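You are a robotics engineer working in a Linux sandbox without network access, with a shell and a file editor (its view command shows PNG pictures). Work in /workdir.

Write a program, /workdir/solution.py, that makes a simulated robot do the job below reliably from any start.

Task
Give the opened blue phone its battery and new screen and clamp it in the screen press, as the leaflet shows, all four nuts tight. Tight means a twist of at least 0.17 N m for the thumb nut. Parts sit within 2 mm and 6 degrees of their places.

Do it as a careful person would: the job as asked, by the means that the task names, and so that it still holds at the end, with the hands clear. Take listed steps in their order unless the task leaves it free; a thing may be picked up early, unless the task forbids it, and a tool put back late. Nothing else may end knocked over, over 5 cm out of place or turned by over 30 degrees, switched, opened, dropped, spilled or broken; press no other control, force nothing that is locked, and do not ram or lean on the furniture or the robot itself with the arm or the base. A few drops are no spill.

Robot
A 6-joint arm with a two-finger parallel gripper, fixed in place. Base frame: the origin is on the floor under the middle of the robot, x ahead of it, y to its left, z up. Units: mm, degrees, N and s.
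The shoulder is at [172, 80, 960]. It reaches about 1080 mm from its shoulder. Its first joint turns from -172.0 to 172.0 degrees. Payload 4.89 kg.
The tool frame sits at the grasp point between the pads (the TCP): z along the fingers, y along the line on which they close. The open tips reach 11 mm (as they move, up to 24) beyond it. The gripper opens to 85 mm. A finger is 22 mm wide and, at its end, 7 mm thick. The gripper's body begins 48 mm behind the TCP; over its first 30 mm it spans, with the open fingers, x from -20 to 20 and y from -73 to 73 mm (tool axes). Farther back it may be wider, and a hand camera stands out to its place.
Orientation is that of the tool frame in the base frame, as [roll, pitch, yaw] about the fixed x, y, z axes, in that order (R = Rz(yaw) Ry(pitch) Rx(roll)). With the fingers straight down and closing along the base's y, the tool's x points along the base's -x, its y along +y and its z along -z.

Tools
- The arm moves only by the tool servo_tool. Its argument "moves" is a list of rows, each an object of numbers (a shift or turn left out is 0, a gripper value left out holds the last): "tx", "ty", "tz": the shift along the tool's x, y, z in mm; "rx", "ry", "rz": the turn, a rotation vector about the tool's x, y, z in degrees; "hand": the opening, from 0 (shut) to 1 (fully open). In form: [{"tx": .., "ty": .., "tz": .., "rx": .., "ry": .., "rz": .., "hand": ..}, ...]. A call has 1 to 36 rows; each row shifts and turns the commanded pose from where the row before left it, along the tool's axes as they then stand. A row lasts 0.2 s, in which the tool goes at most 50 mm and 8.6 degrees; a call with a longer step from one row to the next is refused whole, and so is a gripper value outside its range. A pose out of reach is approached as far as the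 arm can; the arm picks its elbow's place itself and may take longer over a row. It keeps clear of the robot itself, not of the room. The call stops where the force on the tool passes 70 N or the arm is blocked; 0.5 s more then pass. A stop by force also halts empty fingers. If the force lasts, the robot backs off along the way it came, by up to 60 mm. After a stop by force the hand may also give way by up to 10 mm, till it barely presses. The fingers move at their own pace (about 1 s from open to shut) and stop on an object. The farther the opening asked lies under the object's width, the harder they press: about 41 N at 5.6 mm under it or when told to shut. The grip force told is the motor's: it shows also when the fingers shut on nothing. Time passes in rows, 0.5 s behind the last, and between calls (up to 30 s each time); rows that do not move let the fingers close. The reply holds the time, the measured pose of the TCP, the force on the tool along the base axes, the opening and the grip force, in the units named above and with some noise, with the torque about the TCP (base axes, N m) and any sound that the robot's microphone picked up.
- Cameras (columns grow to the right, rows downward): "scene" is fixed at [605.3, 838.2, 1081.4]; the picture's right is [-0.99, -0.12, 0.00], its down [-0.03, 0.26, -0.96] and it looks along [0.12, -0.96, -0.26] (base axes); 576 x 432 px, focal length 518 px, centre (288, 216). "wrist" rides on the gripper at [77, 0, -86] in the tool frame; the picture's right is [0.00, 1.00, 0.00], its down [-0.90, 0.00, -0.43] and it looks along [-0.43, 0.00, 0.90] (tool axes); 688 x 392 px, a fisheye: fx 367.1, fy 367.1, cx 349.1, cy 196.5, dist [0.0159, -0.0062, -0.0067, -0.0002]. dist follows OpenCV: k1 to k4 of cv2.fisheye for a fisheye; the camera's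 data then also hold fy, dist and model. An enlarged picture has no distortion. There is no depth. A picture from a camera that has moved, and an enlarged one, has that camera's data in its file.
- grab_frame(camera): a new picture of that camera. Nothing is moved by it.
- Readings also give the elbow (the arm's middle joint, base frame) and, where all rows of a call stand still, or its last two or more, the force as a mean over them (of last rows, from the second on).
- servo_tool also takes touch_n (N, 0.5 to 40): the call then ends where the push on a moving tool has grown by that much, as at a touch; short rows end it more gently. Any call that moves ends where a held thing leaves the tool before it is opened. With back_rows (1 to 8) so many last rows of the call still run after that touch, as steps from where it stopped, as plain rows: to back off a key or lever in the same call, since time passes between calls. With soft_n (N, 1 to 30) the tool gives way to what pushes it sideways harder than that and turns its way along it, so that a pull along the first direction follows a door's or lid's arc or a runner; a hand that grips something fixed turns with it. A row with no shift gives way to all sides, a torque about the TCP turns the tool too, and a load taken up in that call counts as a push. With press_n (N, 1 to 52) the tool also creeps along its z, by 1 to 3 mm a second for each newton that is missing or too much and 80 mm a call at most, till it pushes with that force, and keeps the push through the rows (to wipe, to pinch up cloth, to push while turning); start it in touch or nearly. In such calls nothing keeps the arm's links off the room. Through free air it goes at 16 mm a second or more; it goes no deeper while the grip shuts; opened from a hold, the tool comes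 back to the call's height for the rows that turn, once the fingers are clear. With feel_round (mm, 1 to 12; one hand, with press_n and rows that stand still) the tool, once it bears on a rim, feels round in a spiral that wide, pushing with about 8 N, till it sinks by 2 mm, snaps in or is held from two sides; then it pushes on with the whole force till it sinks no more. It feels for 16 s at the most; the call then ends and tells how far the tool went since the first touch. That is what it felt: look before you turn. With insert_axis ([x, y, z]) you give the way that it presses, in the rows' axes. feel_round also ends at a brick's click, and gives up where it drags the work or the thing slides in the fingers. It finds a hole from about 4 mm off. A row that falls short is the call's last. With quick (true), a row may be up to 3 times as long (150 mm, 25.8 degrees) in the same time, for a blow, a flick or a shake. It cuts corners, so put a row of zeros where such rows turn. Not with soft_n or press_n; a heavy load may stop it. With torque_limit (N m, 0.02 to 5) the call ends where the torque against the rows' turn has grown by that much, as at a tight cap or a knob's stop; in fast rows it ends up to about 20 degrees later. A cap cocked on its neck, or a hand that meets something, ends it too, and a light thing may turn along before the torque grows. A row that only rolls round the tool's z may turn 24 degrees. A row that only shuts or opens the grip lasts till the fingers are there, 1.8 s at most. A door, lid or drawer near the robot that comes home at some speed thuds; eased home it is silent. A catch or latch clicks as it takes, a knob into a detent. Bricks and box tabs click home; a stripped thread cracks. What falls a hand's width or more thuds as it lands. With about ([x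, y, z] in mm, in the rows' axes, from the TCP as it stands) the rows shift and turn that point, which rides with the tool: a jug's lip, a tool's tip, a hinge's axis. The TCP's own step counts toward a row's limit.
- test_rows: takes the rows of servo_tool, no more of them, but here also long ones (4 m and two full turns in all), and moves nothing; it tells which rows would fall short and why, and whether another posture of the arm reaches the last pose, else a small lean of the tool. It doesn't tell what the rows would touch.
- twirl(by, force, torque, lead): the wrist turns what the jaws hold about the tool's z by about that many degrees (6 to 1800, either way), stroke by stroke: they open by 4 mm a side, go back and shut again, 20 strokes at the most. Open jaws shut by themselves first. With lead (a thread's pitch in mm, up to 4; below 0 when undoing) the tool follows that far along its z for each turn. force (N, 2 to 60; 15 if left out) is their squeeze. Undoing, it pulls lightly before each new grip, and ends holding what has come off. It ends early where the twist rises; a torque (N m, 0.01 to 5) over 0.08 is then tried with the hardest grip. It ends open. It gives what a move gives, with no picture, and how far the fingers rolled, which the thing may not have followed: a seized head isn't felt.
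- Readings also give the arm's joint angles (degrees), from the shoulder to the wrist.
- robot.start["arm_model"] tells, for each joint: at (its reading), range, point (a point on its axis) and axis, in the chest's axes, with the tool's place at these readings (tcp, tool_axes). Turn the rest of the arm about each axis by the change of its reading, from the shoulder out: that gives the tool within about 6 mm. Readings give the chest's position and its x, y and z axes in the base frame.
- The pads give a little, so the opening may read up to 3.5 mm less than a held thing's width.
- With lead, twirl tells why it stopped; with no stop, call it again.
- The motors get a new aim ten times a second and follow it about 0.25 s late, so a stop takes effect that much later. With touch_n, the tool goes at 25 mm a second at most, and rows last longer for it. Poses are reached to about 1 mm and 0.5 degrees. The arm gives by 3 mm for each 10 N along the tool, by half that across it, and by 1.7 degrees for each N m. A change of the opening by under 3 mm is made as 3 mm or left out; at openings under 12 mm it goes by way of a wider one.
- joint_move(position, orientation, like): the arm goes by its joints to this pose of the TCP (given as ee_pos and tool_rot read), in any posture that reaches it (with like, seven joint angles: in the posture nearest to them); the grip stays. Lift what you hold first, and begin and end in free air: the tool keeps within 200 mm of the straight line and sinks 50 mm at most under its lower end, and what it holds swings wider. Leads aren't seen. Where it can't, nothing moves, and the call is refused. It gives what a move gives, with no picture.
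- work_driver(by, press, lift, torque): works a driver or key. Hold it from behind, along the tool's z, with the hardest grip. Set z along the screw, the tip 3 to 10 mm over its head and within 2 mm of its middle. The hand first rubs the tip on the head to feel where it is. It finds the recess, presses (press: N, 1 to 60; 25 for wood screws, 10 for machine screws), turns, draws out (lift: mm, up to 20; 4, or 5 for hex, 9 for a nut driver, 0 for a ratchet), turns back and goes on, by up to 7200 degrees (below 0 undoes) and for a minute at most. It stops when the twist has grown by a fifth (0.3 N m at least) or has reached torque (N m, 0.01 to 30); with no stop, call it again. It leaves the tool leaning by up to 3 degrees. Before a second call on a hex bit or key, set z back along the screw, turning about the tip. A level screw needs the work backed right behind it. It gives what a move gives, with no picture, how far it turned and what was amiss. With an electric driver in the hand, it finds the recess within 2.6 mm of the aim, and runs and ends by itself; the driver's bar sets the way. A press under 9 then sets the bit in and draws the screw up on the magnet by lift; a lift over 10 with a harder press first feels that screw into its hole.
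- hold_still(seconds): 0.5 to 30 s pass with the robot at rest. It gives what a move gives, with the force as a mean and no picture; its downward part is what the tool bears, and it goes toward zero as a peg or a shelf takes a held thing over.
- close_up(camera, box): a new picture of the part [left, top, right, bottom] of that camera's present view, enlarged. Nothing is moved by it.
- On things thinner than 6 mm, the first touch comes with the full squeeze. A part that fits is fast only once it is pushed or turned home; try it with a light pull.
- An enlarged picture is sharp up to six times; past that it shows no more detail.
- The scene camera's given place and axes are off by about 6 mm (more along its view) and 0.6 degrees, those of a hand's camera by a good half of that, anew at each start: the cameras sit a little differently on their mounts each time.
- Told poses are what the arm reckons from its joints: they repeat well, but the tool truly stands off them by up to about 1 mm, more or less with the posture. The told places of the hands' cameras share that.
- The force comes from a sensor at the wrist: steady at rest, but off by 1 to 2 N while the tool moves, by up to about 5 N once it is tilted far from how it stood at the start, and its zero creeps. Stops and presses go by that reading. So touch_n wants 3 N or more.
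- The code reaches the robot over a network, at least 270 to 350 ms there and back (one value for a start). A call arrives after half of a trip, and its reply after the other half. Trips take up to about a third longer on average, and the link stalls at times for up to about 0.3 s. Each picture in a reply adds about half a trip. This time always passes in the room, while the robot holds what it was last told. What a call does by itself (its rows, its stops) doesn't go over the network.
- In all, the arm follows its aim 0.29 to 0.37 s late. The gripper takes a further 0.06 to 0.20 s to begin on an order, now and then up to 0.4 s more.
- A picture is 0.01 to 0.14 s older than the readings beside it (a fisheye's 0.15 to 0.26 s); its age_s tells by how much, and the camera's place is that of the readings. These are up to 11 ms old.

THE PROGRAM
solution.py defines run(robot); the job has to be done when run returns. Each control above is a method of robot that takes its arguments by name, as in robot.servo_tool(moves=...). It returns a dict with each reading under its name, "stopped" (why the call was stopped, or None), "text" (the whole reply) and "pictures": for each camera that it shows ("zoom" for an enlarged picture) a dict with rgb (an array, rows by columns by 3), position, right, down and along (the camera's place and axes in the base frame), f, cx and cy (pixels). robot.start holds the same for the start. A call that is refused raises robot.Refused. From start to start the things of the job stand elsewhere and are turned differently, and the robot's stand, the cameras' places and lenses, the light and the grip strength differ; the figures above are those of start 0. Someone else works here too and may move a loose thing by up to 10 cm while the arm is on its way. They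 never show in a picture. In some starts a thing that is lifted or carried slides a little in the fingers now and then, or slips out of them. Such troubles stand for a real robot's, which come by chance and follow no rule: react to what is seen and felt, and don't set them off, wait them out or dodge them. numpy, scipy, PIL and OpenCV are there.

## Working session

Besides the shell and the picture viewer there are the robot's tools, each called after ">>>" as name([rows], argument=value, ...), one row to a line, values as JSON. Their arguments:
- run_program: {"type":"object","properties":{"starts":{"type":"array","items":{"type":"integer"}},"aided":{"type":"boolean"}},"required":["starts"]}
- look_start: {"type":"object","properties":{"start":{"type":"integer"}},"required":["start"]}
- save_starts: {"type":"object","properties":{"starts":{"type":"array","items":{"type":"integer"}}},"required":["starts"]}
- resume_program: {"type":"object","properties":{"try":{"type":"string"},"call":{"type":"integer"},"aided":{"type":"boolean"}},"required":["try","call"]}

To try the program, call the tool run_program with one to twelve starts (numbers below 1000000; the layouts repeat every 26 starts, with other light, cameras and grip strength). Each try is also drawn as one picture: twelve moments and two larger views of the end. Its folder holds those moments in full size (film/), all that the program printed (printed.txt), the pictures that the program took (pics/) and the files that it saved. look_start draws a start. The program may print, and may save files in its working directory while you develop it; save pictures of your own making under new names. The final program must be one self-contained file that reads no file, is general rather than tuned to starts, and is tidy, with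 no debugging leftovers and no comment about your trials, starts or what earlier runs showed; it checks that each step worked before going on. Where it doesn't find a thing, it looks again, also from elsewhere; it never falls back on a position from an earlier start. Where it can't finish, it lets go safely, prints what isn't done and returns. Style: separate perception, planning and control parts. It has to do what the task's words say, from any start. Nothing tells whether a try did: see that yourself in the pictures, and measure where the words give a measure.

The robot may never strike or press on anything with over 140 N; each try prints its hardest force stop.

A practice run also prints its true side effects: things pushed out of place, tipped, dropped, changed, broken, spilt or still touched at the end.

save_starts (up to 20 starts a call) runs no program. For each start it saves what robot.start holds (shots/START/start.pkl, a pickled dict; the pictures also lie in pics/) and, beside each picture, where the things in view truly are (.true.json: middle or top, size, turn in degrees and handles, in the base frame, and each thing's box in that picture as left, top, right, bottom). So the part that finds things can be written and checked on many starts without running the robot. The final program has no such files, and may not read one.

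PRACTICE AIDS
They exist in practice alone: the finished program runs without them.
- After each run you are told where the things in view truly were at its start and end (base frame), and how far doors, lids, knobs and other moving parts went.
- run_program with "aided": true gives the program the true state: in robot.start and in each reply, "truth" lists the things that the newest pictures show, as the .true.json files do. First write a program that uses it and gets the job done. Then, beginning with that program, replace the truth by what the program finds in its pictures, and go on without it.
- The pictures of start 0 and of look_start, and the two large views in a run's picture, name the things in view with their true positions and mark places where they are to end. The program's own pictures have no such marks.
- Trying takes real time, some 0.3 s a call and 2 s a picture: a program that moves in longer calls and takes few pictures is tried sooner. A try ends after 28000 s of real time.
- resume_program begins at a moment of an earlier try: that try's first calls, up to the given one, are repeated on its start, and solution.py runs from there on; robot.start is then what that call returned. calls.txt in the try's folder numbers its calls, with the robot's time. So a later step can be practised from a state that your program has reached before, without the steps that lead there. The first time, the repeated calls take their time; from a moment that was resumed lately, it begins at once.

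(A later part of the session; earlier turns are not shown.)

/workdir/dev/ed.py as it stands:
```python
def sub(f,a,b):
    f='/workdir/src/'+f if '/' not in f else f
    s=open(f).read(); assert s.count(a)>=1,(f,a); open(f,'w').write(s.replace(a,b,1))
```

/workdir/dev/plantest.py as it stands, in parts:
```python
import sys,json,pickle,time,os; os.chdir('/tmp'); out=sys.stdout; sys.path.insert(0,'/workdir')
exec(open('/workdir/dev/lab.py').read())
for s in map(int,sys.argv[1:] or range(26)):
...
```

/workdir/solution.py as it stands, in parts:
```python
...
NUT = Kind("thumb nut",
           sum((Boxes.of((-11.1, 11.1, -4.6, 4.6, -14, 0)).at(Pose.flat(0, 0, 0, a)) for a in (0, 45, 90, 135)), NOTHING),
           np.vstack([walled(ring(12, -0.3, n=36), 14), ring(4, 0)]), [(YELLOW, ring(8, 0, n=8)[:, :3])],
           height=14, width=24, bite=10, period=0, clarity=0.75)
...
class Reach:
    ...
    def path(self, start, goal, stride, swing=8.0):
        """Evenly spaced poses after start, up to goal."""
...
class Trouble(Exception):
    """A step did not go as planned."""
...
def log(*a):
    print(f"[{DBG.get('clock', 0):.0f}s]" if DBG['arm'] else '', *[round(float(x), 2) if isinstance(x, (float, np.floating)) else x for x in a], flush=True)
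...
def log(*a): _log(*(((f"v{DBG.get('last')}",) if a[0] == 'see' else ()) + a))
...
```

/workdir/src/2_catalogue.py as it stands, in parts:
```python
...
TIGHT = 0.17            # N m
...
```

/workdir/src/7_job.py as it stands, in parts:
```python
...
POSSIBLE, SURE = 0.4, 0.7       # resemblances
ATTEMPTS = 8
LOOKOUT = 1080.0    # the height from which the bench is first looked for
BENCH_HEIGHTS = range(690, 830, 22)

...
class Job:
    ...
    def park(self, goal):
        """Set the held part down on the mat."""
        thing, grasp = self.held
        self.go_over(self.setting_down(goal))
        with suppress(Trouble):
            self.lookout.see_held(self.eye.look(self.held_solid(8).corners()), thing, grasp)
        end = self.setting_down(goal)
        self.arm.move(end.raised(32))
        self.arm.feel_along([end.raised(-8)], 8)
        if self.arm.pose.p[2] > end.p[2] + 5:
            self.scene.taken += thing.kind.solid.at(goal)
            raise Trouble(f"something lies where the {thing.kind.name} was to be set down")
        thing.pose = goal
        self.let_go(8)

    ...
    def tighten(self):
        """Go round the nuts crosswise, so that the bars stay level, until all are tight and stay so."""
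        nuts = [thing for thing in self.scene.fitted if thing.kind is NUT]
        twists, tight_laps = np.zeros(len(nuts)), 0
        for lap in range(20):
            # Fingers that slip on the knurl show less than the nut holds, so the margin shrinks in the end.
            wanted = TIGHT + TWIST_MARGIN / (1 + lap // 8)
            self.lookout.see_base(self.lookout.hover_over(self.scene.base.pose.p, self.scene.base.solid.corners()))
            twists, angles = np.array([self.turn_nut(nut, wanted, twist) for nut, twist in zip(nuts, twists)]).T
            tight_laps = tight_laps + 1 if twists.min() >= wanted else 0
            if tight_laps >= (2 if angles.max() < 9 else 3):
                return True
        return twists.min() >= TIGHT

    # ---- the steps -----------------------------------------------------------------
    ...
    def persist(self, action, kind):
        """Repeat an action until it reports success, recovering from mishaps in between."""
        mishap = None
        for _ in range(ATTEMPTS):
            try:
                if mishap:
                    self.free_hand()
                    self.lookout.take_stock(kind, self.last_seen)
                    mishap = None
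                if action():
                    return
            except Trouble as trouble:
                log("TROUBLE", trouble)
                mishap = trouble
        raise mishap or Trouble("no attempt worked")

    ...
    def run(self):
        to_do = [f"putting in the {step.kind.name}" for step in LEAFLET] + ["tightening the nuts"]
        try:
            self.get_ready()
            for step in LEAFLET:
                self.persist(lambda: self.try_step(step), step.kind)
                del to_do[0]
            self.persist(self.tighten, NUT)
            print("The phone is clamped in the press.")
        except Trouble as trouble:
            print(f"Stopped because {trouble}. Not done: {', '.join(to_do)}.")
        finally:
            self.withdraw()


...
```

```bash
cd /workdir; cat > /tmp/e.py <<'EOF'
import sys; sys.path.insert(0,'/workdir/dev')
from ed import sub
f='7_job.py'
sub(f,'''until all are tight and stay so."""''','''until all stay tight; returns their twists."""''')
sub(f,'''                return True
        return twists.min() >= TIGHT
''','''                break
        return list(twists)
''')
sub(f,'''            self.persist(self.tighten, NUT)
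''','''            if min(self.persist(self.tighten, NUT)) < TIGHT:
                raise Trouble("the fingers slip on a nut before it is tight")
''')
sub(f,'''                if action():
                    return
            except Trouble as trouble:
                log("TROUBLE", trouble)
                mishap''','''                if result := action():
                    return result
            except MISHAPS as trouble:
                log("TROUBLE", repr(trouble))
                mishap''')
sub(f,'''Repeat an action until it reports success, recovering''','''Repeat an action until it has a result, recovering''')
sub(f,'''            except Trouble as trouble:
                log("TROUBLE", trouble)
                if not attempts_left''','''            except MISHAPS:
                log("TROUBLE", repr(sys.exc_info()[1]))
                if not attempts_left''')
sub(f,'''            with suppress(Trouble):
                if self.scene:''','''            with suppress(*MISHAPS):
                if self.scene:''')
sub(f,'''        except Trouble as trouble:
            print(f"Stopped''','''        except MISHAPS as trouble:
            print(f"Stopped''')
sub(f,'''ATTEMPTS = 8
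''','''ATTEMPTS = 8
MISHAPS = Trouble, ValueError, cv2.error     # the last two come from pictures that cannot be made sense of
''')
EOF
python /tmp/e.py; cat > build.sh <<'EOF'
#!/bin/bash
# usage: build.sh [extra dev files...]   (none: the clean program)
cd /workdir
if [ $# = 0 ]; then cat src/[0-9]*.py | grep -vE '^\s+log\(' > solution.py; else cat src/[0-9]*.py > solution.py; fi
for f in "$@"; do cat dev/$f.py >> solution.py; done
python -m py_compile solution.py && wc -l solution.py
EOF
./build.sh; grep -n 'log(' solution.py; ./build.sh debug
```

```text
1580 solution.py
205:# A colour is a range each of log(red / green), log(blue / green) and log brightness against the mat's.
362:        self.log = cv2.GaussianBlur(np.log(self.rgb.astype(np.float32) + 20), (0, 0), 0.8)
1647 solution.py
```

>>> run_program(starts=[28,37,32,40,34,48,47,44,33,43,38,50])

```text
start 28: the program ran to its end; ended at 770 s after 293 calls; force stops 0; side effects: none; picture: runs/024_start28/film.png
truly, at the start (base frame, mm): press base middle [783.0, -90.0, 775.0], turned -89.0 degrees; end stop middle [852.0, -385.0, 757.0], turned -170.0 degrees; end stop middle [1050.0, -275.0, 757.0], turned -102.0 degrees; thick pad middle [847.0, 59.0, 746.0], turned -97.0 degrees; top pad middle [617.0, -120.0, 746.0], turned -13.0 degrees; opened phone middle [826.0, 161.0, 746.0], turned -89.0 degrees; flat battery middle [644.0, 290.0, 756.0], turned -89.0 degrees; new screen middle [645.0, 204.0, 755.0], turned -89.0 degrees; press plate middle [857.0, 270.0, 746.0], turned 127.0 degrees; clamp bar middle [706.0, -264.0, 747.0], turned 80.0 degrees; clamp bar middle [954.0, -291.0, 747.0], turned 169.0 degrees; thumb nut middle [576.0, -217.0, 749.0], turned -24.0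 degrees; thumb nut middle [864.0, -312.0, 749.0], turned 80.0 degrees; thumb nut middle [690.0, 91.0, 749.0], turned -93.0 degrees; thumb nut middle [811.0, -210.0, 749.0], turned -62.0 degrees; parts board middle [645.0, 242.0, 748.0], turned -89.0 degrees
truly, at the end (base frame, mm): press base middle [783.0, -90.0, 775.0], turned -89.0 degrees; end stop middle [718.0, -91.0, 771.0], turned 91.0 degrees; end stop middle [848.0, -89.0, 771.0], turned -89.0 degrees; thick pad middle [783.0, -90.0, 760.0], turned -89.0 degrees; top pad middle [617.0, -120.0, 746.0], turned -13.0 degrees; opened phone middle [783.0, -90.0, 768.0], turned -89.0 degrees; flat battery middle [642.0, 273.0, 754.0], turned -89.0 degrees; new screen middle [645.0, 204.0, 755.0], turned -89.0 degrees; press plate middle [857.0, 270.0, 746.0], turned 127.0 degrees; clamp bar middle [706.0, -264.0, 747.0], turned 80.0 degrees; clamp bar middle [954.0, -291.0, 747.0], turned 169.0 degrees; thumb nut middle [576.0, -217.0, 749.0], turned -24.0 degrees; thumb nut middle [690.0, 91.0, 749.0], turned -93.0 degrees; thumb nut middle [811.0, -210.0, 749.0], turned -62.0 degrees; parts board middle [645.0, 242.0, 748.0], turned -89.0 degrees; burnt heater middle [845.0, 385.0, 780.0], turned -90.0 degrees

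start 37: the program ran to its end; ended at 1280 s after 628 calls; force stops 0; side effects: none; picture: runs/024_start37/film.png
truly, at the start (base frame, mm): press base middle [838.0, -201.0, 775.0], turned -90.0 degrees; end stop middle [1033.0, -382.0, 757.0], turned 89.0 degrees; end stop middle [818.0, -394.0, 757.0], turned -7.0 degrees; thick pad middle [978.0, -88.0, 746.0], turned -89.0 degrees; top pad middle [781.0, -80.0, 746.0], turned -91.0 degrees; opened phone middle [938.0, 9.0, 746.0], turned 82.0 degrees; flat battery middle [733.0, 111.0, 756.0], turned -76.0 degrees; new screen middle [753.0, 28.0, 755.0], turned -76.0 degrees; press plate middle [996.0, 96.0, 746.0], turned 89.0 degrees; clamp bar middle [797.0, -528.0, 747.0], turned 98.0 degrees; clamp bar middle [703.0, -339.0, 747.0], turned -82.0 degrees; thumb nut middle [926.0, -324.0, 749.0], turned -51.0 degrees; thumb nut middle [736.0, -447.0, 749.0], turned 127.0 degrees; thumb nut middle [778.0, -319.0, 749.0], turned -42.0 degrees; thumb nut middle [1034.0, -206.0, 749.0], turned -77.0 degrees
truly, at the end (base frame, mm): press base middle [838.0, -201.0, 775.0], turned -90.0 degrees; end stop middle [903.0, -201.0, 771.0], turned -90.0 degrees; end stop middle [773.0, -201.0, 771.0], turned 90.0 degrees; thick pad middle [839.0, -201.0, 760.0], turned -90.0 degrees; top pad middle [838.0, -202.0, 777.0], turned -90.0 degrees; opened phone middle [838.0, -201.0, 768.0], turned -90.0 degrees; press plate middle [838.0, -201.0, 785.0], turned 90.0 degrees; clamp bar middle [805.0, -201.0, 794.0], turned 90.0 degrees; clamp bar middle [870.0, -201.0, 794.0], turned -90.0 degrees; thumb nut middle [870.0, -156.0, 806.0], turned -91.0 degrees; thumb nut middle [806.0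, -156.0, 806.0], turned 113.0 degrees; thumb nut middle [870.0, -246.0, 806.0], turned -52.0 degrees; thumb nut middle [806.0, -246.0, 806.0], turned -119.0 degrees; parts board middle [744.0, 65.0, 748.0], turned -76.0 degrees; leaflet middle [1186.0, -204.0, 875.0], turned -89.0 degrees; parts board middle [945.0, 235.0, 749.0], turned -90.0 degrees

start 32: the program ran to its end; ended at 1779 s after 829 calls; force stops 0; side effects: none; picture: runs/024_start32/film.png
truly, at the start (base frame, mm): press base middle [851.0, -138.0, 775.0], turned 89.0 degrees; end stop middle [820.0, -363.0, 757.0], turned -95.0 degrees; end stop middle [906.0, -278.0, 757.0], turned -72.0 degrees; thick pad middle [959.0, -10.0, 746.0], turned 117.0 degrees; top pad middle [803.0, 12.0, 746.0], turned -80.0 degrees; opened phone middle [960.0, 104.0, 746.0], turned -78.0 degrees; flat battery middle [747.0, 212.0, 756.0], turned -81.0 degrees; new screen middle [760.0, 127.0, 755.0], turned -81.0 degrees; press plate middle [934.0, 223.0, 746.0], turned 127.0 degrees; clamp bar middle [986.0, -217.0, 747.0], turned 87.0 degrees; clamp bar middle [1017.0, -434.0, 747.0], turned 71.0 degrees; thumb nut middle [883.0, -348.0, 749.0], turned -73.0 degrees; thumb nut middle [693.0, -207.0, 749.0], turned 69.0 degrees; thumb nut middle [731.0, -366.0, 749.0], turned 68.0 degrees; thumb nut middle [883.0, -423.0, 749.0], turned -141.0 degrees
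truly, at the end (base frame, mm): press base middle [851.0, -138.0, 775.0], turned 89.0 degrees; end stop middle [916.0, -139.0, 771.0], turned -90.0 degrees; end stop middle [786.0, -138.0, 771.0], turned 89.0 degrees; thick pad middle [851.0, -138.0, 760.0], turned 89.0 degrees; top pad middle [851.0, -138.0, 777.0], turned -90.0 degrees; opened phone middle [851.0, -139.0, 768.0], turned 90.0 degrees; press plate middle [852.0, -138.0, 785.0], turned 90.0 degrees; clamp bar middle [819.0, -138.0, 794.0], turned -91.0 degrees; clamp bar middle [882.0, -138.0, 794.0], turned 89.0 degrees; thumb nut middle [818.0, -183.0, 806.0], turned -130.0 degrees; thumb nut middle [819.0, -93.0, 806.0], turned 34.0 degrees; thumb nut middle [882.0, -183.0, 806.0], turned 49.0 degrees; thumb nut middle [883.0, -93.0, 806.0], turned -143.0 degrees; leaflet middle [1184.0, -95.0, 875.0], turned -90.0 degrees; parts board middle [754.0, 164.0, 748.0], turned -81.0 degrees

start 40: the program ran to its end; ended at 1277 s after 595 calls; force stops 0; side effects: none; picture: runs/024_start40/film.png
truly, at the start (base frame, mm): press base middle [824.0, -152.0, 775.0], turned -90.0 degrees; end stop middle [869.0, -282.0, 757.0], turned -104.0 degrees; end stop middle [811.0, -483.0, 757.0], turned 17.0 degrees; thick pad middle [938.0, -35.0, 746.0], turned 81.0 degrees; top pad middle [658.0, -99.0, 746.0], turned -158.0 degrees; opened phone middle [905.0, 76.0, 746.0], turned -90.0 degrees; flat battery middle [714.0, 161.0, 756.0], turned -94.0 degrees; new screen middle [707.0, 75.0, 755.0], turned -94.0 degrees; press plate middle [877.0, 184.0, 746.0], turned -112.0 degrees; clamp bar middle [650.0, -299.0, 747.0], turned -35.0 degrees; clamp bar middle [1030.0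, -390.0, 747.0], turned 85.0 degrees; thumb nut middle [882.0, -432.0, 749.0], turned -41.0 degrees; thumb nut middle [938.0, -413.0, 749.0], turned 91.0 degrees; thumb nut middle [783.0, -416.0, 749.0], turned 48.0 degrees; thumb nut middle [653.0, -393.0, 749.0], turned -60.0 degrees
truly, at the end (base frame, mm): press base middle [824.0, -152.0, 775.0], turned -90.0 degrees; end stop middle [759.0, -152.0, 771.0], turned 90.0 degrees; end stop middle [889.0, -152.0, 771.0], turned -90.0 degrees; thick pad middle [824.0, -152.0, 760.0], turned 90.0 degrees; top pad middle [824.0, -152.0, 777.0], turned -90.0 degrees; opened phone middle [824.0, -151.0, 768.0], turned -90.0 degrees; press plate middle [824.0, -152.0, 785.0], turned -90.0 degrees; clamp bar middle [856.0, -152.0, 794.0], turned -90.0 degrees; clamp bar middle [792.0, -153.0, 794.0], turned 90.0 degrees; thumb nut middle [856.0, -107.0, 806.0], turned -39.0 degrees; thumb nut middle [792.0, -197.0, 806.0], turned 49.0 degrees; thumb nut middle [792.0, -107.0, 806.0], turned 51.0 degrees; thumb nut middle [856.0, -197.0, 806.0], turned -66.0 degrees; parts board middle [710.0, 113.0, 748.0], turned -94.0 degrees; leaflet middle [1163.0, -63.0, 875.0], turned -80.0 degrees

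start 34: the program ran to its end; ended at 1824 s after 981 calls; force stops 0; side effects: none; picture: runs/024_start34/film.png
truly, at the start (base frame, mm): press base middle [876.0, -163.0, 775.0], turned -95.0 degrees; end stop middle [698.0, -254.0, 757.0], turned 147.0 degrees; end stop middle [713.0, -383.0, 757.0], turned -106.0 degrees; thick pad middle [966.0, -34.0, 746.0], turned 102.0 degrees; top pad middle [696.0, -32.0, 746.0], turned -95.0 degrees; opened phone middle [930.0, 63.0, 746.0], turned -90.0 degrees; flat battery middle [753.0, 159.0, 756.0], turned -85.0 degrees; new screen middle [760.0, 74.0, 755.0], turned -85.0 degrees; press plate middle [968.0, 142.0, 746.0], turned -88.0 degrees; clamp bar middle [873.0, -314.0, 747.0], turned -102.0 degrees; clamp bar middle [960.0, -360.0, 747.0], turned 68.0 degrees; thumb nut middle [796.0, -496.0, 748.0], turned -173.0 degrees; thumb nut middle [781.0, -268.0, 749.0], turned -131.0 degrees; thumb nut middle [714.0, -180.0, 749.0], turned 40.0 degrees; thumb nut middle [883.0, -406.0, 749.0], turned -92.0 degrees
truly, at the end (base frame, mm): press base middle [876.0, -163.0, 775.0], turned -95.0 degrees; end stop middle [811.0, -157.0, 771.0], turned 85.0 degrees; end stop middle [941.0, -168.0, 771.0], turned -95.0 degrees; thick pad middle [876.0, -163.0, 760.0], turned 85.0 degrees; top pad middle [876.0, -163.0, 777.0], turned -95.0 degrees; opened phone middle [876.0, -163.0, 768.0], turned -95.0 degrees; press plate middle [876.0, -163.0, 785.0], turned -95.0 degrees; clamp bar middle [908.0, -166.0, 794.0], turned -95.0 degrees; clamp bar middle [845.0, -161.0, 794.0], turned -95.0 degrees; thumb nut middle [911.0, -120.0, 806.0], turned 172.0 degrees; thumb nut middle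 [848.0, -115.0, 806.0], turned -175.0 degrees; thumb nut middle [904.0, -210.0, 806.0], turned -13.0 degrees; thumb nut middle [840.0, -205.0, 806.0], turned -116.0 degrees; leaflet middle [1182.0, -148.0, 875.0], turned -84.0 degrees; parts board middle [756.0, 112.0, 748.0], turned -85.0 degrees; burnt heater middle [945.0, 285.0, 780.0], turned -90.0 degrees

start 48: the program ran to its end; ended at 1674 s after 801 calls; force stops 0; side effects: none; picture: runs/024_start48/film.png
truly, at the start (base frame, mm): press base middle [830.0, -105.0, 775.0], turned -90.0 degrees; end stop middle [978.0, -130.0, 757.0], turned -4.0 degrees; end stop middle [981.0, -395.0, 757.0], turned -94.0 degrees; thick pad middle [871.0, 11.0, 746.0], turned -83.0 degrees; top pad middle [708.0, 12.0, 746.0], turned 88.0 degrees; opened phone middle [885.0, 100.0, 746.0], turned -91.0 degrees; flat battery middle [722.0, 226.0, 756.0], turned -103.0 degrees; new screen middle [703.0, 142.0, 755.0], turned -103.0 degrees; press plate middle [979.0, 203.0, 746.0], turned -101.0 degrees; clamp bar middle [873.0, -437.0, 747.0], turned 155.0 degrees; clamp bar middle [919.0, -258.0, 747.0], turned 66.0 degrees; thumb nut middle [669.0, -183.0, 749.0], turned -126.0 degrees; thumb nut middle [720.0, -242.0, 749.0], turned -25.0 degrees; thumb nut middle [652.0, -344.0, 749.0], turned 11.0 degrees; thumb nut middle [900.0, -354.0, 749.0], turned -35.0 degrees; parts board middle [711.0, 179.0, 748.0], turned -103.0 degrees
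truly, at the end (base frame, mm): press base middle [830.0, -105.0, 775.0], turned -90.0 degrees; end stop middle [765.0, -105.0, 771.0], turned 90.0 degrees; end stop middle [895.0, -105.0, 771.0], turned -90.0 degrees; thick pad middle [830.0, -105.0, 760.0], turned -90.0 degrees; top pad middle [830.0, -104.0, 777.0], turned 90.0 degrees; opened phone middle [830.0, -104.0, 768.0], turned -90.0 degrees; press plate middle [830.0, -105.0, 785.0], turned -90.0 degrees; clamp bar middle [799.0, -105.0, 794.0], turned 90.0 degrees; clamp bar middle [861.0, -105.0, 794.0], turned 90.0 degrees; thumb nut middle [862.0, -150.0, 806.0], turned -171.0 degrees; thumb nut middle [862.0, -60.0, 806.0], turned -40.0 degrees; thumb nut middle [798.0, -60.0, 806.0], turned 1.0 degrees; thumb nut middle [798.0, -150.0, 806.0], turned -69.0 degrees; leaflet middle [1174.0, -140.0, 875.0], turned -77.0 degrees; parts board middle [711.0, 179.0, 748.0], turned -103.0 degrees

start 47: the program ran to its end; ended at 2118 s after 1119 calls; force stops 0; side effects: none; picture: runs/024_start47/film.png
truly, at the start (base frame, mm): press base middle [792.0, -256.0, 775.0], turned -91.0 degrees; end stop middle [808.0, -441.0, 757.0], turned -101.0 degrees; end stop middle [884.0, -524.0, 757.0], turned 101.0 degrees; thick pad middle [727.0, -130.0, 746.0], turned 104.0 degrees; top pad middle [591.0, -216.0, 746.0], turned -157.0 degrees; opened phone middle [830.0, -37.0, 746.0], turned -90.0 degrees; flat battery middle [673.0, 87.0, 756.0], turned -99.0 degrees; new screen middle [659.0, 2.0, 755.0], turned -99.0 degrees; press plate middle [849.0, 73.0, 746.0], turned 125.0 degrees; clamp bar middle [722.0, -490.0, 747.0], turned 106.0 degrees; clamp bar middle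 [659.0, -374.0, 747.0], turned -147.0 degrees; thumb nut middle [745.0, -361.0, 749.0], turned -20.0 degrees; thumb nut middle [832.0, -580.0, 749.0], turned -166.0 degrees; thumb nut middle [946.0, -361.0, 749.0], turned -128.0 degrees; thumb nut middle [613.0, -458.0, 749.0], turned 139.0 degrees; parts board middle [665.0, 40.0, 748.0], turned -99.0 degrees
truly, at the end (base frame, mm): press base middle [792.0, -256.0, 775.0], turned -91.0 degrees; end stop middle [727.0, -255.0, 771.0], turned 89.0 degrees; end stop middle [857.0, -257.0, 771.0], turned -91.0 degrees; thick pad middle [792.0, -256.0, 760.0], turned 89.0 degrees; top pad middle [793.0, -256.0, 777.0], turned -91.0 degrees; opened phone middle [793.0, -257.0, 768.0], turned -91.0 degrees; press plate middle [792.0, -256.0, 785.0], turned 89.0 degrees; clamp bar middle [761.0, -256.0, 794.0], turned 89.0 degrees; clamp bar middle [825.0, -257.0, 794.0], turned 89.0 degrees; thumb nut middle [761.0, -210.0, 806.0], turned -2.0 degrees; thumb nut middle [759.0, -300.0, 806.0], turned 106.0 degrees; thumb nut middle [825.0, -211.0, 806.0], turned 174.0 degrees; thumb nut middle [823.0, -301.0, 806.0], turned 97.0 degrees; leaflet middle [1107.0, -269.0, 875.0], turned -94.0 degrees; parts board middle [665.0, 40.0, 748.0], turned -99.0 degrees

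start 44: the program ran to its end; ended at 944 s after 403 calls; force stops 0; side effects: none; picture: runs/024_start44/film.png
truly, at the start (base frame, mm): press base middle [900.0, -112.0, 775.0], turned -89.0 degrees; end stop middle [951.0, -233.0, 757.0], turned 17.0 degrees; end stop middle [1006.0, -379.0, 757.0], turned 118.0 degrees; thick pad middle [947.0, 34.0, 746.0], turned -92.0 degrees; top pad middle [703.0, -47.0, 746.0], turned -167.0 degrees; opened phone middle [916.0, 114.0, 746.0], turned -87.0 degrees; flat battery middle [759.0, 185.0, 756.0], turned -87.0 degrees; new screen middle [763.0, 100.0, 755.0], turned -87.0 degrees; press plate middle [980.0, 223.0, 746.0], turned 126.0 degrees; clamp bar middle [826.0, -348.0, 747.0], turned 92.0 degrees; clamp bar middle [695.0, -296.0, 747.0], turned -128.0 degrees; thumb nut middle [825.0, -9.0, 749.0], turned 111.0 degrees; thumb nut middle [768.0, -277.0, 749.0], turned 66.0 degrees; thumb nut middle [1046.0, -34.0, 749.0], turned 2.0 degrees; thumb nut middle [983.0, -298.0, 749.0], turned 98.0 degrees
truly, at the end (base frame, mm): press base middle [900.0, -112.0, 775.0], turned -89.0 degrees; end stop middle [835.0, -113.0, 771.0], turned 91.0 degrees; end stop middle [965.0, -111.0, 771.0], turned -89.0 degrees; thick pad middle [900.0, -112.0, 760.0], turned -89.0 degrees; top pad middle [900.0, -112.0, 777.0], turned -89.0 degrees; opened phone middle [900.0, -112.0, 768.0], turned -89.0 degrees; press plate middle [900.0, -112.0, 785.0], turned 91.0 degrees; clamp bar middle [826.0, -348.0, 747.0], turned 92.0 degrees; clamp bar middle [755.0, -188.0, 750.0], turned -159.0 degrees; thumb nut middle [825.0, -9.0, 749.0], turned 111.0 degrees; thumb nut middle [768.0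, -277.0, 749.0], turned 66.0 degrees; thumb nut middle [1046.0, -34.0, 749.0], turned 2.0 degrees; thumb nut middle [983.0, -298.0, 749.0], turned 98.0 degrees; lens arm middle [906.0, -578.0, 753.0], turned -90.0 degrees; zoom lens middle [740.0, -604.0, 789.0], turned -90.0 degrees; ring lamp middle [901.0, -680.0, 751.0], turned -90.0 degrees

start 33: the program ran to its end; ended at 1573 s after 743 calls; force stops 0; side effects: none; picture: runs/024_start33/film.png
truly, at the start (base frame, mm): press base middle [552.0, -548.0, 775.0], turned -136.0 degrees; end stop middle [663.0, -640.0, 757.0], turned 176.0 degrees; end stop middle [375.0, -839.0, 757.0], turned -47.0 degrees; thick pad middle [674.0, -497.0, 746.0], turned -145.0 degrees; top pad middle [547.0, -378.0, 746.0], turned -134.0 degrees; opened phone middle [765.0, -436.0, 746.0], turned -136.0 degrees; flat battery middle [683.0, -226.0, 756.0], turned -119.0 degrees; new screen middle [642.0, -301.0, 755.0], turned -119.0 degrees; press plate middle [848.0, -372.0, 746.0], turned -150.0 degrees; clamp bar middle [396.0, -443.0, 747.0], turned 7.0 degrees; clamp bar middle [306.0, -557.0, 747.0], turned -145.0 degrees; thumb nut middle [402.0, -642.0, 749.0], turned 162.0 degrees; thumb nut middle [551.0, -707.0, 749.0], turned -101.0 degrees; thumb nut middle [358.0, -716.0, 749.0], turned -80.0 degrees; thumb nut middle [467.0, -684.0, 749.0], turned 34.0 degrees; parts board middle [660.0, -268.0, 748.0], turned -119.0 degrees
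truly, at the end (base frame, mm): press base middle [552.0, -548.0, 775.0], turned -136.0 degrees; end stop middle [506.0, -501.0, 771.0], turned 44.0 degrees; end stop middle [597.0, -595.0, 771.0], turned -136.0 degrees; thick pad middle [552.0, -549.0, 760.0], turned -136.0 degrees; top pad middle [552.0, -549.0, 777.0], turned -136.0 degrees; opened phone middle [552.0, -548.0, 768.0], turned -136.0 degrees; press plate middle [551.0, -548.0, 785.0], turned -136.0 degrees; clamp bar middle [573.0, -571.0, 794.0], turned -136.0 degrees; clamp bar middle [529.0, -525.0, 794.0], turned -136.0 degrees; thumb nut middle [542.0, -602.0, 806.0], turned 128.0 degrees; thumb nut middle [497.0, -556.0, 806.0], turned -74.0 degrees; thumb nut middle [562.0, -494.0, 806.0], turned -120.0 degrees; thumb nut middle [607.0, -540.0, 806.0], turned -5.0 degrees; parts board middle [660.0, -268.0, 748.0], turned -119.0 degrees; leaflet middle [833.0, -740.0, 875.0], turned -125.0 degrees

start 43: the program ran to its end; ended at 1325 s after 645 calls; force stops 0; side effects: none; picture: runs/024_start43/film.png
truly, at the start (base frame, mm): press base middle [840.0, 104.0, 775.0], turned 92.0 degrees; end stop middle [735.0, -138.0, 757.0], turned 151.0 degrees; end stop middle [753.0, -231.0, 757.0], turned 66.0 degrees; thick pad middle [879.0, 225.0, 746.0], turned -86.0 degrees; top pad middle [626.0, 185.0, 746.0], turned -87.0 degrees; opened phone middle [793.0, 314.0, 746.0], turned -89.0 degrees; flat battery middle [626.0, 415.0, 756.0], turned -92.0 degrees; new screen middle [623.0, 329.0, 755.0], turned -92.0 degrees; press plate middle [847.0, 406.0, 746.0], turned -80.0 degrees; clamp bar middle [891.0, -204.0, 747.0], turned -127.0 degrees; clamp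 bar middle [608.0, -199.0, 747.0], turned 37.0 degrees; thumb nut middle [720.0, 241.0, 749.0], turned 76.0 degrees; thumb nut middle [597.0, -43.0, 749.0], turned 11.0 degrees; thumb nut middle [683.0, 32.0, 749.0], turned -76.0 degrees; thumb nut middle [697.0, 90.0, 749.0], turned 88.0 degrees
truly, at the end (base frame, mm): press base middle [839.0, 104.0, 775.0], turned 93.0 degrees; end stop middle [904.0, 107.0, 771.0], turned -88.0 degrees; end stop middle [774.0, 101.0, 771.0], turned 93.0 degrees; thick pad middle [839.0, 104.0, 760.0], turned -87.0 degrees; top pad middle [839.0, 104.0, 777.0], turned -87.0 degrees; opened phone middle [839.0, 104.0, 768.0], turned 93.0 degrees; press plate middle [839.0, 104.0, 785.0], turned -87.0 degrees; clamp bar middle [870.0, 105.0, 794.0], turned 93.0 degrees; clamp bar middle [806.0, 102.0, 794.0], turned -87.0 degrees; thumb nut middle [869.0, 150.0, 806.0], turned 41.0 degrees; thumb nut middle [805.0, 147.0, 806.0], turned -2.0 degrees; thumb nut middle [873.0, 60.0, 806.0], turned -112.0 degrees; thumb nut middle [809.0, 57.0, 806.0], turned 49.0 degrees; leaflet middle [1061.0, 217.0, 875.0], turned -91.0 degrees; parts board middle [624.0, 367.0, 748.0], turned -92.0 degrees

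start 38: the program ran to its end; ended at 1760 s after 843 calls; force stops 0; side effects: none; picture: runs/024_start38/film.png
truly, at the start (base frame, mm): press base middle [877.0, -116.0, 775.0], turned -93.0 degrees; end stop middle [876.0, -315.0, 757.0], turned -144.0 degrees; end stop middle [858.0, -403.0, 757.0], turned -82.0 degrees; thick pad middle [948.0, 9.0, 746.0], turned 103.0 degrees; top pad middle [783.0, 20.0, 746.0], turned -96.0 degrees; opened phone middle [988.0, 113.0, 746.0], turned -84.0 degrees; flat battery middle [775.0, 221.0, 756.0], turned -111.0 degrees; new screen middle [744.0, 141.0, 755.0], turned -111.0 degrees; press plate middle [976.0, 243.0, 746.0], turned -102.0 degrees; clamp bar middle [759.0, -397.0, 747.0], turned -176.0 degrees; clamp bar middle [714.0, -143.0, 747.0], turned 131.0 degrees; thumb nut middle [988.0, -243.0, 749.0], turned -26.0 degrees; thumb nut middle [936.0, -242.0, 749.0], turned -172.0 degrees; thumb nut middle [774.0, -294.0, 749.0], turned -142.0 degrees; thumb nut middle [1040.0, -86.0, 749.0], turned 173.0 degrees; parts board middle [758.0, 176.0, 748.0], turned -111.0 degrees
truly, at the end (base frame, mm): press base middle [877.0, -116.0, 775.0], turned -93.0 degrees; end stop middle [812.0, -113.0, 771.0], turned 87.0 degrees; end stop middle [942.0, -120.0, 771.0], turned -93.0 degrees; thick pad middle [877.0, -116.0, 760.0], turned 87.0 degrees; top pad middle [920.0, 28.0, 746.0], turned -83.0 degrees; opened phone middle [876.0, -116.0, 768.0], turned -93.0 degrees; new screen middle [875.0, -115.0, 775.0], turned -94.0 degrees; press plate middle [976.0, 243.0, 746.0], turned -102.0 degrees; clamp bar middle [759.0, -397.0, 747.0], turned -176.0 degrees; clamp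 bar middle [714.0, -143.0, 747.0], turned 131.0 degrees; thumb nut middle [988.0, -243.0, 749.0], turned -26.0 degrees; thumb nut middle [936.0, -242.0, 749.0], turned -172.0 degrees; thumb nut middle [774.0, -294.0, 749.0], turned -142.0 degrees; thumb nut middle [1040.0, -86.0, 749.0], turned 173.0 degrees; parts board middle [757.0, 177.0, 748.0], turned -111.0 degrees; leaflet middle [1215.0, -106.0, 875.0], turned -78.0 degrees

start 50: the program ran to its end; ended at 1119 s after 345 calls; force stops 0; side effects: none; picture: runs/024_start50/film.png
truly, at the start (base frame, mm): press base middle [837.0, -189.0, 775.0], turned -88.0 degrees; end stop middle [958.0, -301.0, 757.0], turned 9.0 degrees; end stop middle [791.0, -335.0, 757.0], turned -163.0 degrees; thick pad middle [880.0, -77.0, 746.0], turned -90.0 degrees; top pad middle [655.0, -134.0, 746.0], turned -114.0 degrees; opened phone middle [874.0, 0.0, 746.0], turned 88.0 degrees; flat battery middle [690.0, 99.0, 756.0], turned -82.0 degrees; new screen middle [702.0, 14.0, 755.0], turned -82.0 degrees; press plate middle [953.0, 122.0, 746.0], turned -108.0 degrees; clamp bar middle [751.0, -450.0, 747.0], turned 128.0 degrees; clamp bar middle [873.0, -446.0, 747.0], turned -29.0 degrees; thumb nut middle [860.0, -365.0, 749.0], turned 29.0 degrees; thumb nut middle [702.0, -300.0, 749.0], turned 56.0 degrees; thumb nut middle [753.0, -547.0, 748.0], turned 134.0 degrees; thumb nut middle [635.0, -433.0, 749.0], turned -167.0 degrees; parts board middle [696.0, 51.0, 748.0], turned -82.0 degrees
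truly, at the end (base frame, mm): press base middle [837.0, -189.0, 775.0], turned -88.0 degrees; end stop middle [902.0, -186.0, 771.0], turned -88.0 degrees; end stop middle [772.0, -192.0, 771.0], turned 92.0 degrees; thick pad middle [837.0, -189.0, 760.0], turned -88.0 degrees; top pad middle [655.0, -134.0, 746.0], turned -114.0 degrees; opened phone middle [852.0, -175.0, 794.0], turned -66.0 degrees; flat battery middle [690.0, 99.0, 756.0], turned -82.0 degrees; new screen middle [702.0, 14.0, 755.0], turned -82.0 degrees; press plate middle [953.0, 122.0, 746.0], turned -108.0 degrees; clamp bar middle [751.0, -450.0, 747.0], turned 128.0 degrees; clamp bar middle [873.0, -446.0, 747.0], turned -29.0 degrees; thumb nut middle [860.0, -365.0, 749.0], turned 29.0 degrees; thumb nut middle [702.0, -300.0, 749.0], turned 56.0 degrees; thumb nut middle [753.0, -547.0, 748.0], turned 134.0 degrees; thumb nut middle [635.0, -433.0, 749.0], turned -167.0 degrees; parts board middle [696.0, 51.0, 748.0], turned -82.0 degrees
```

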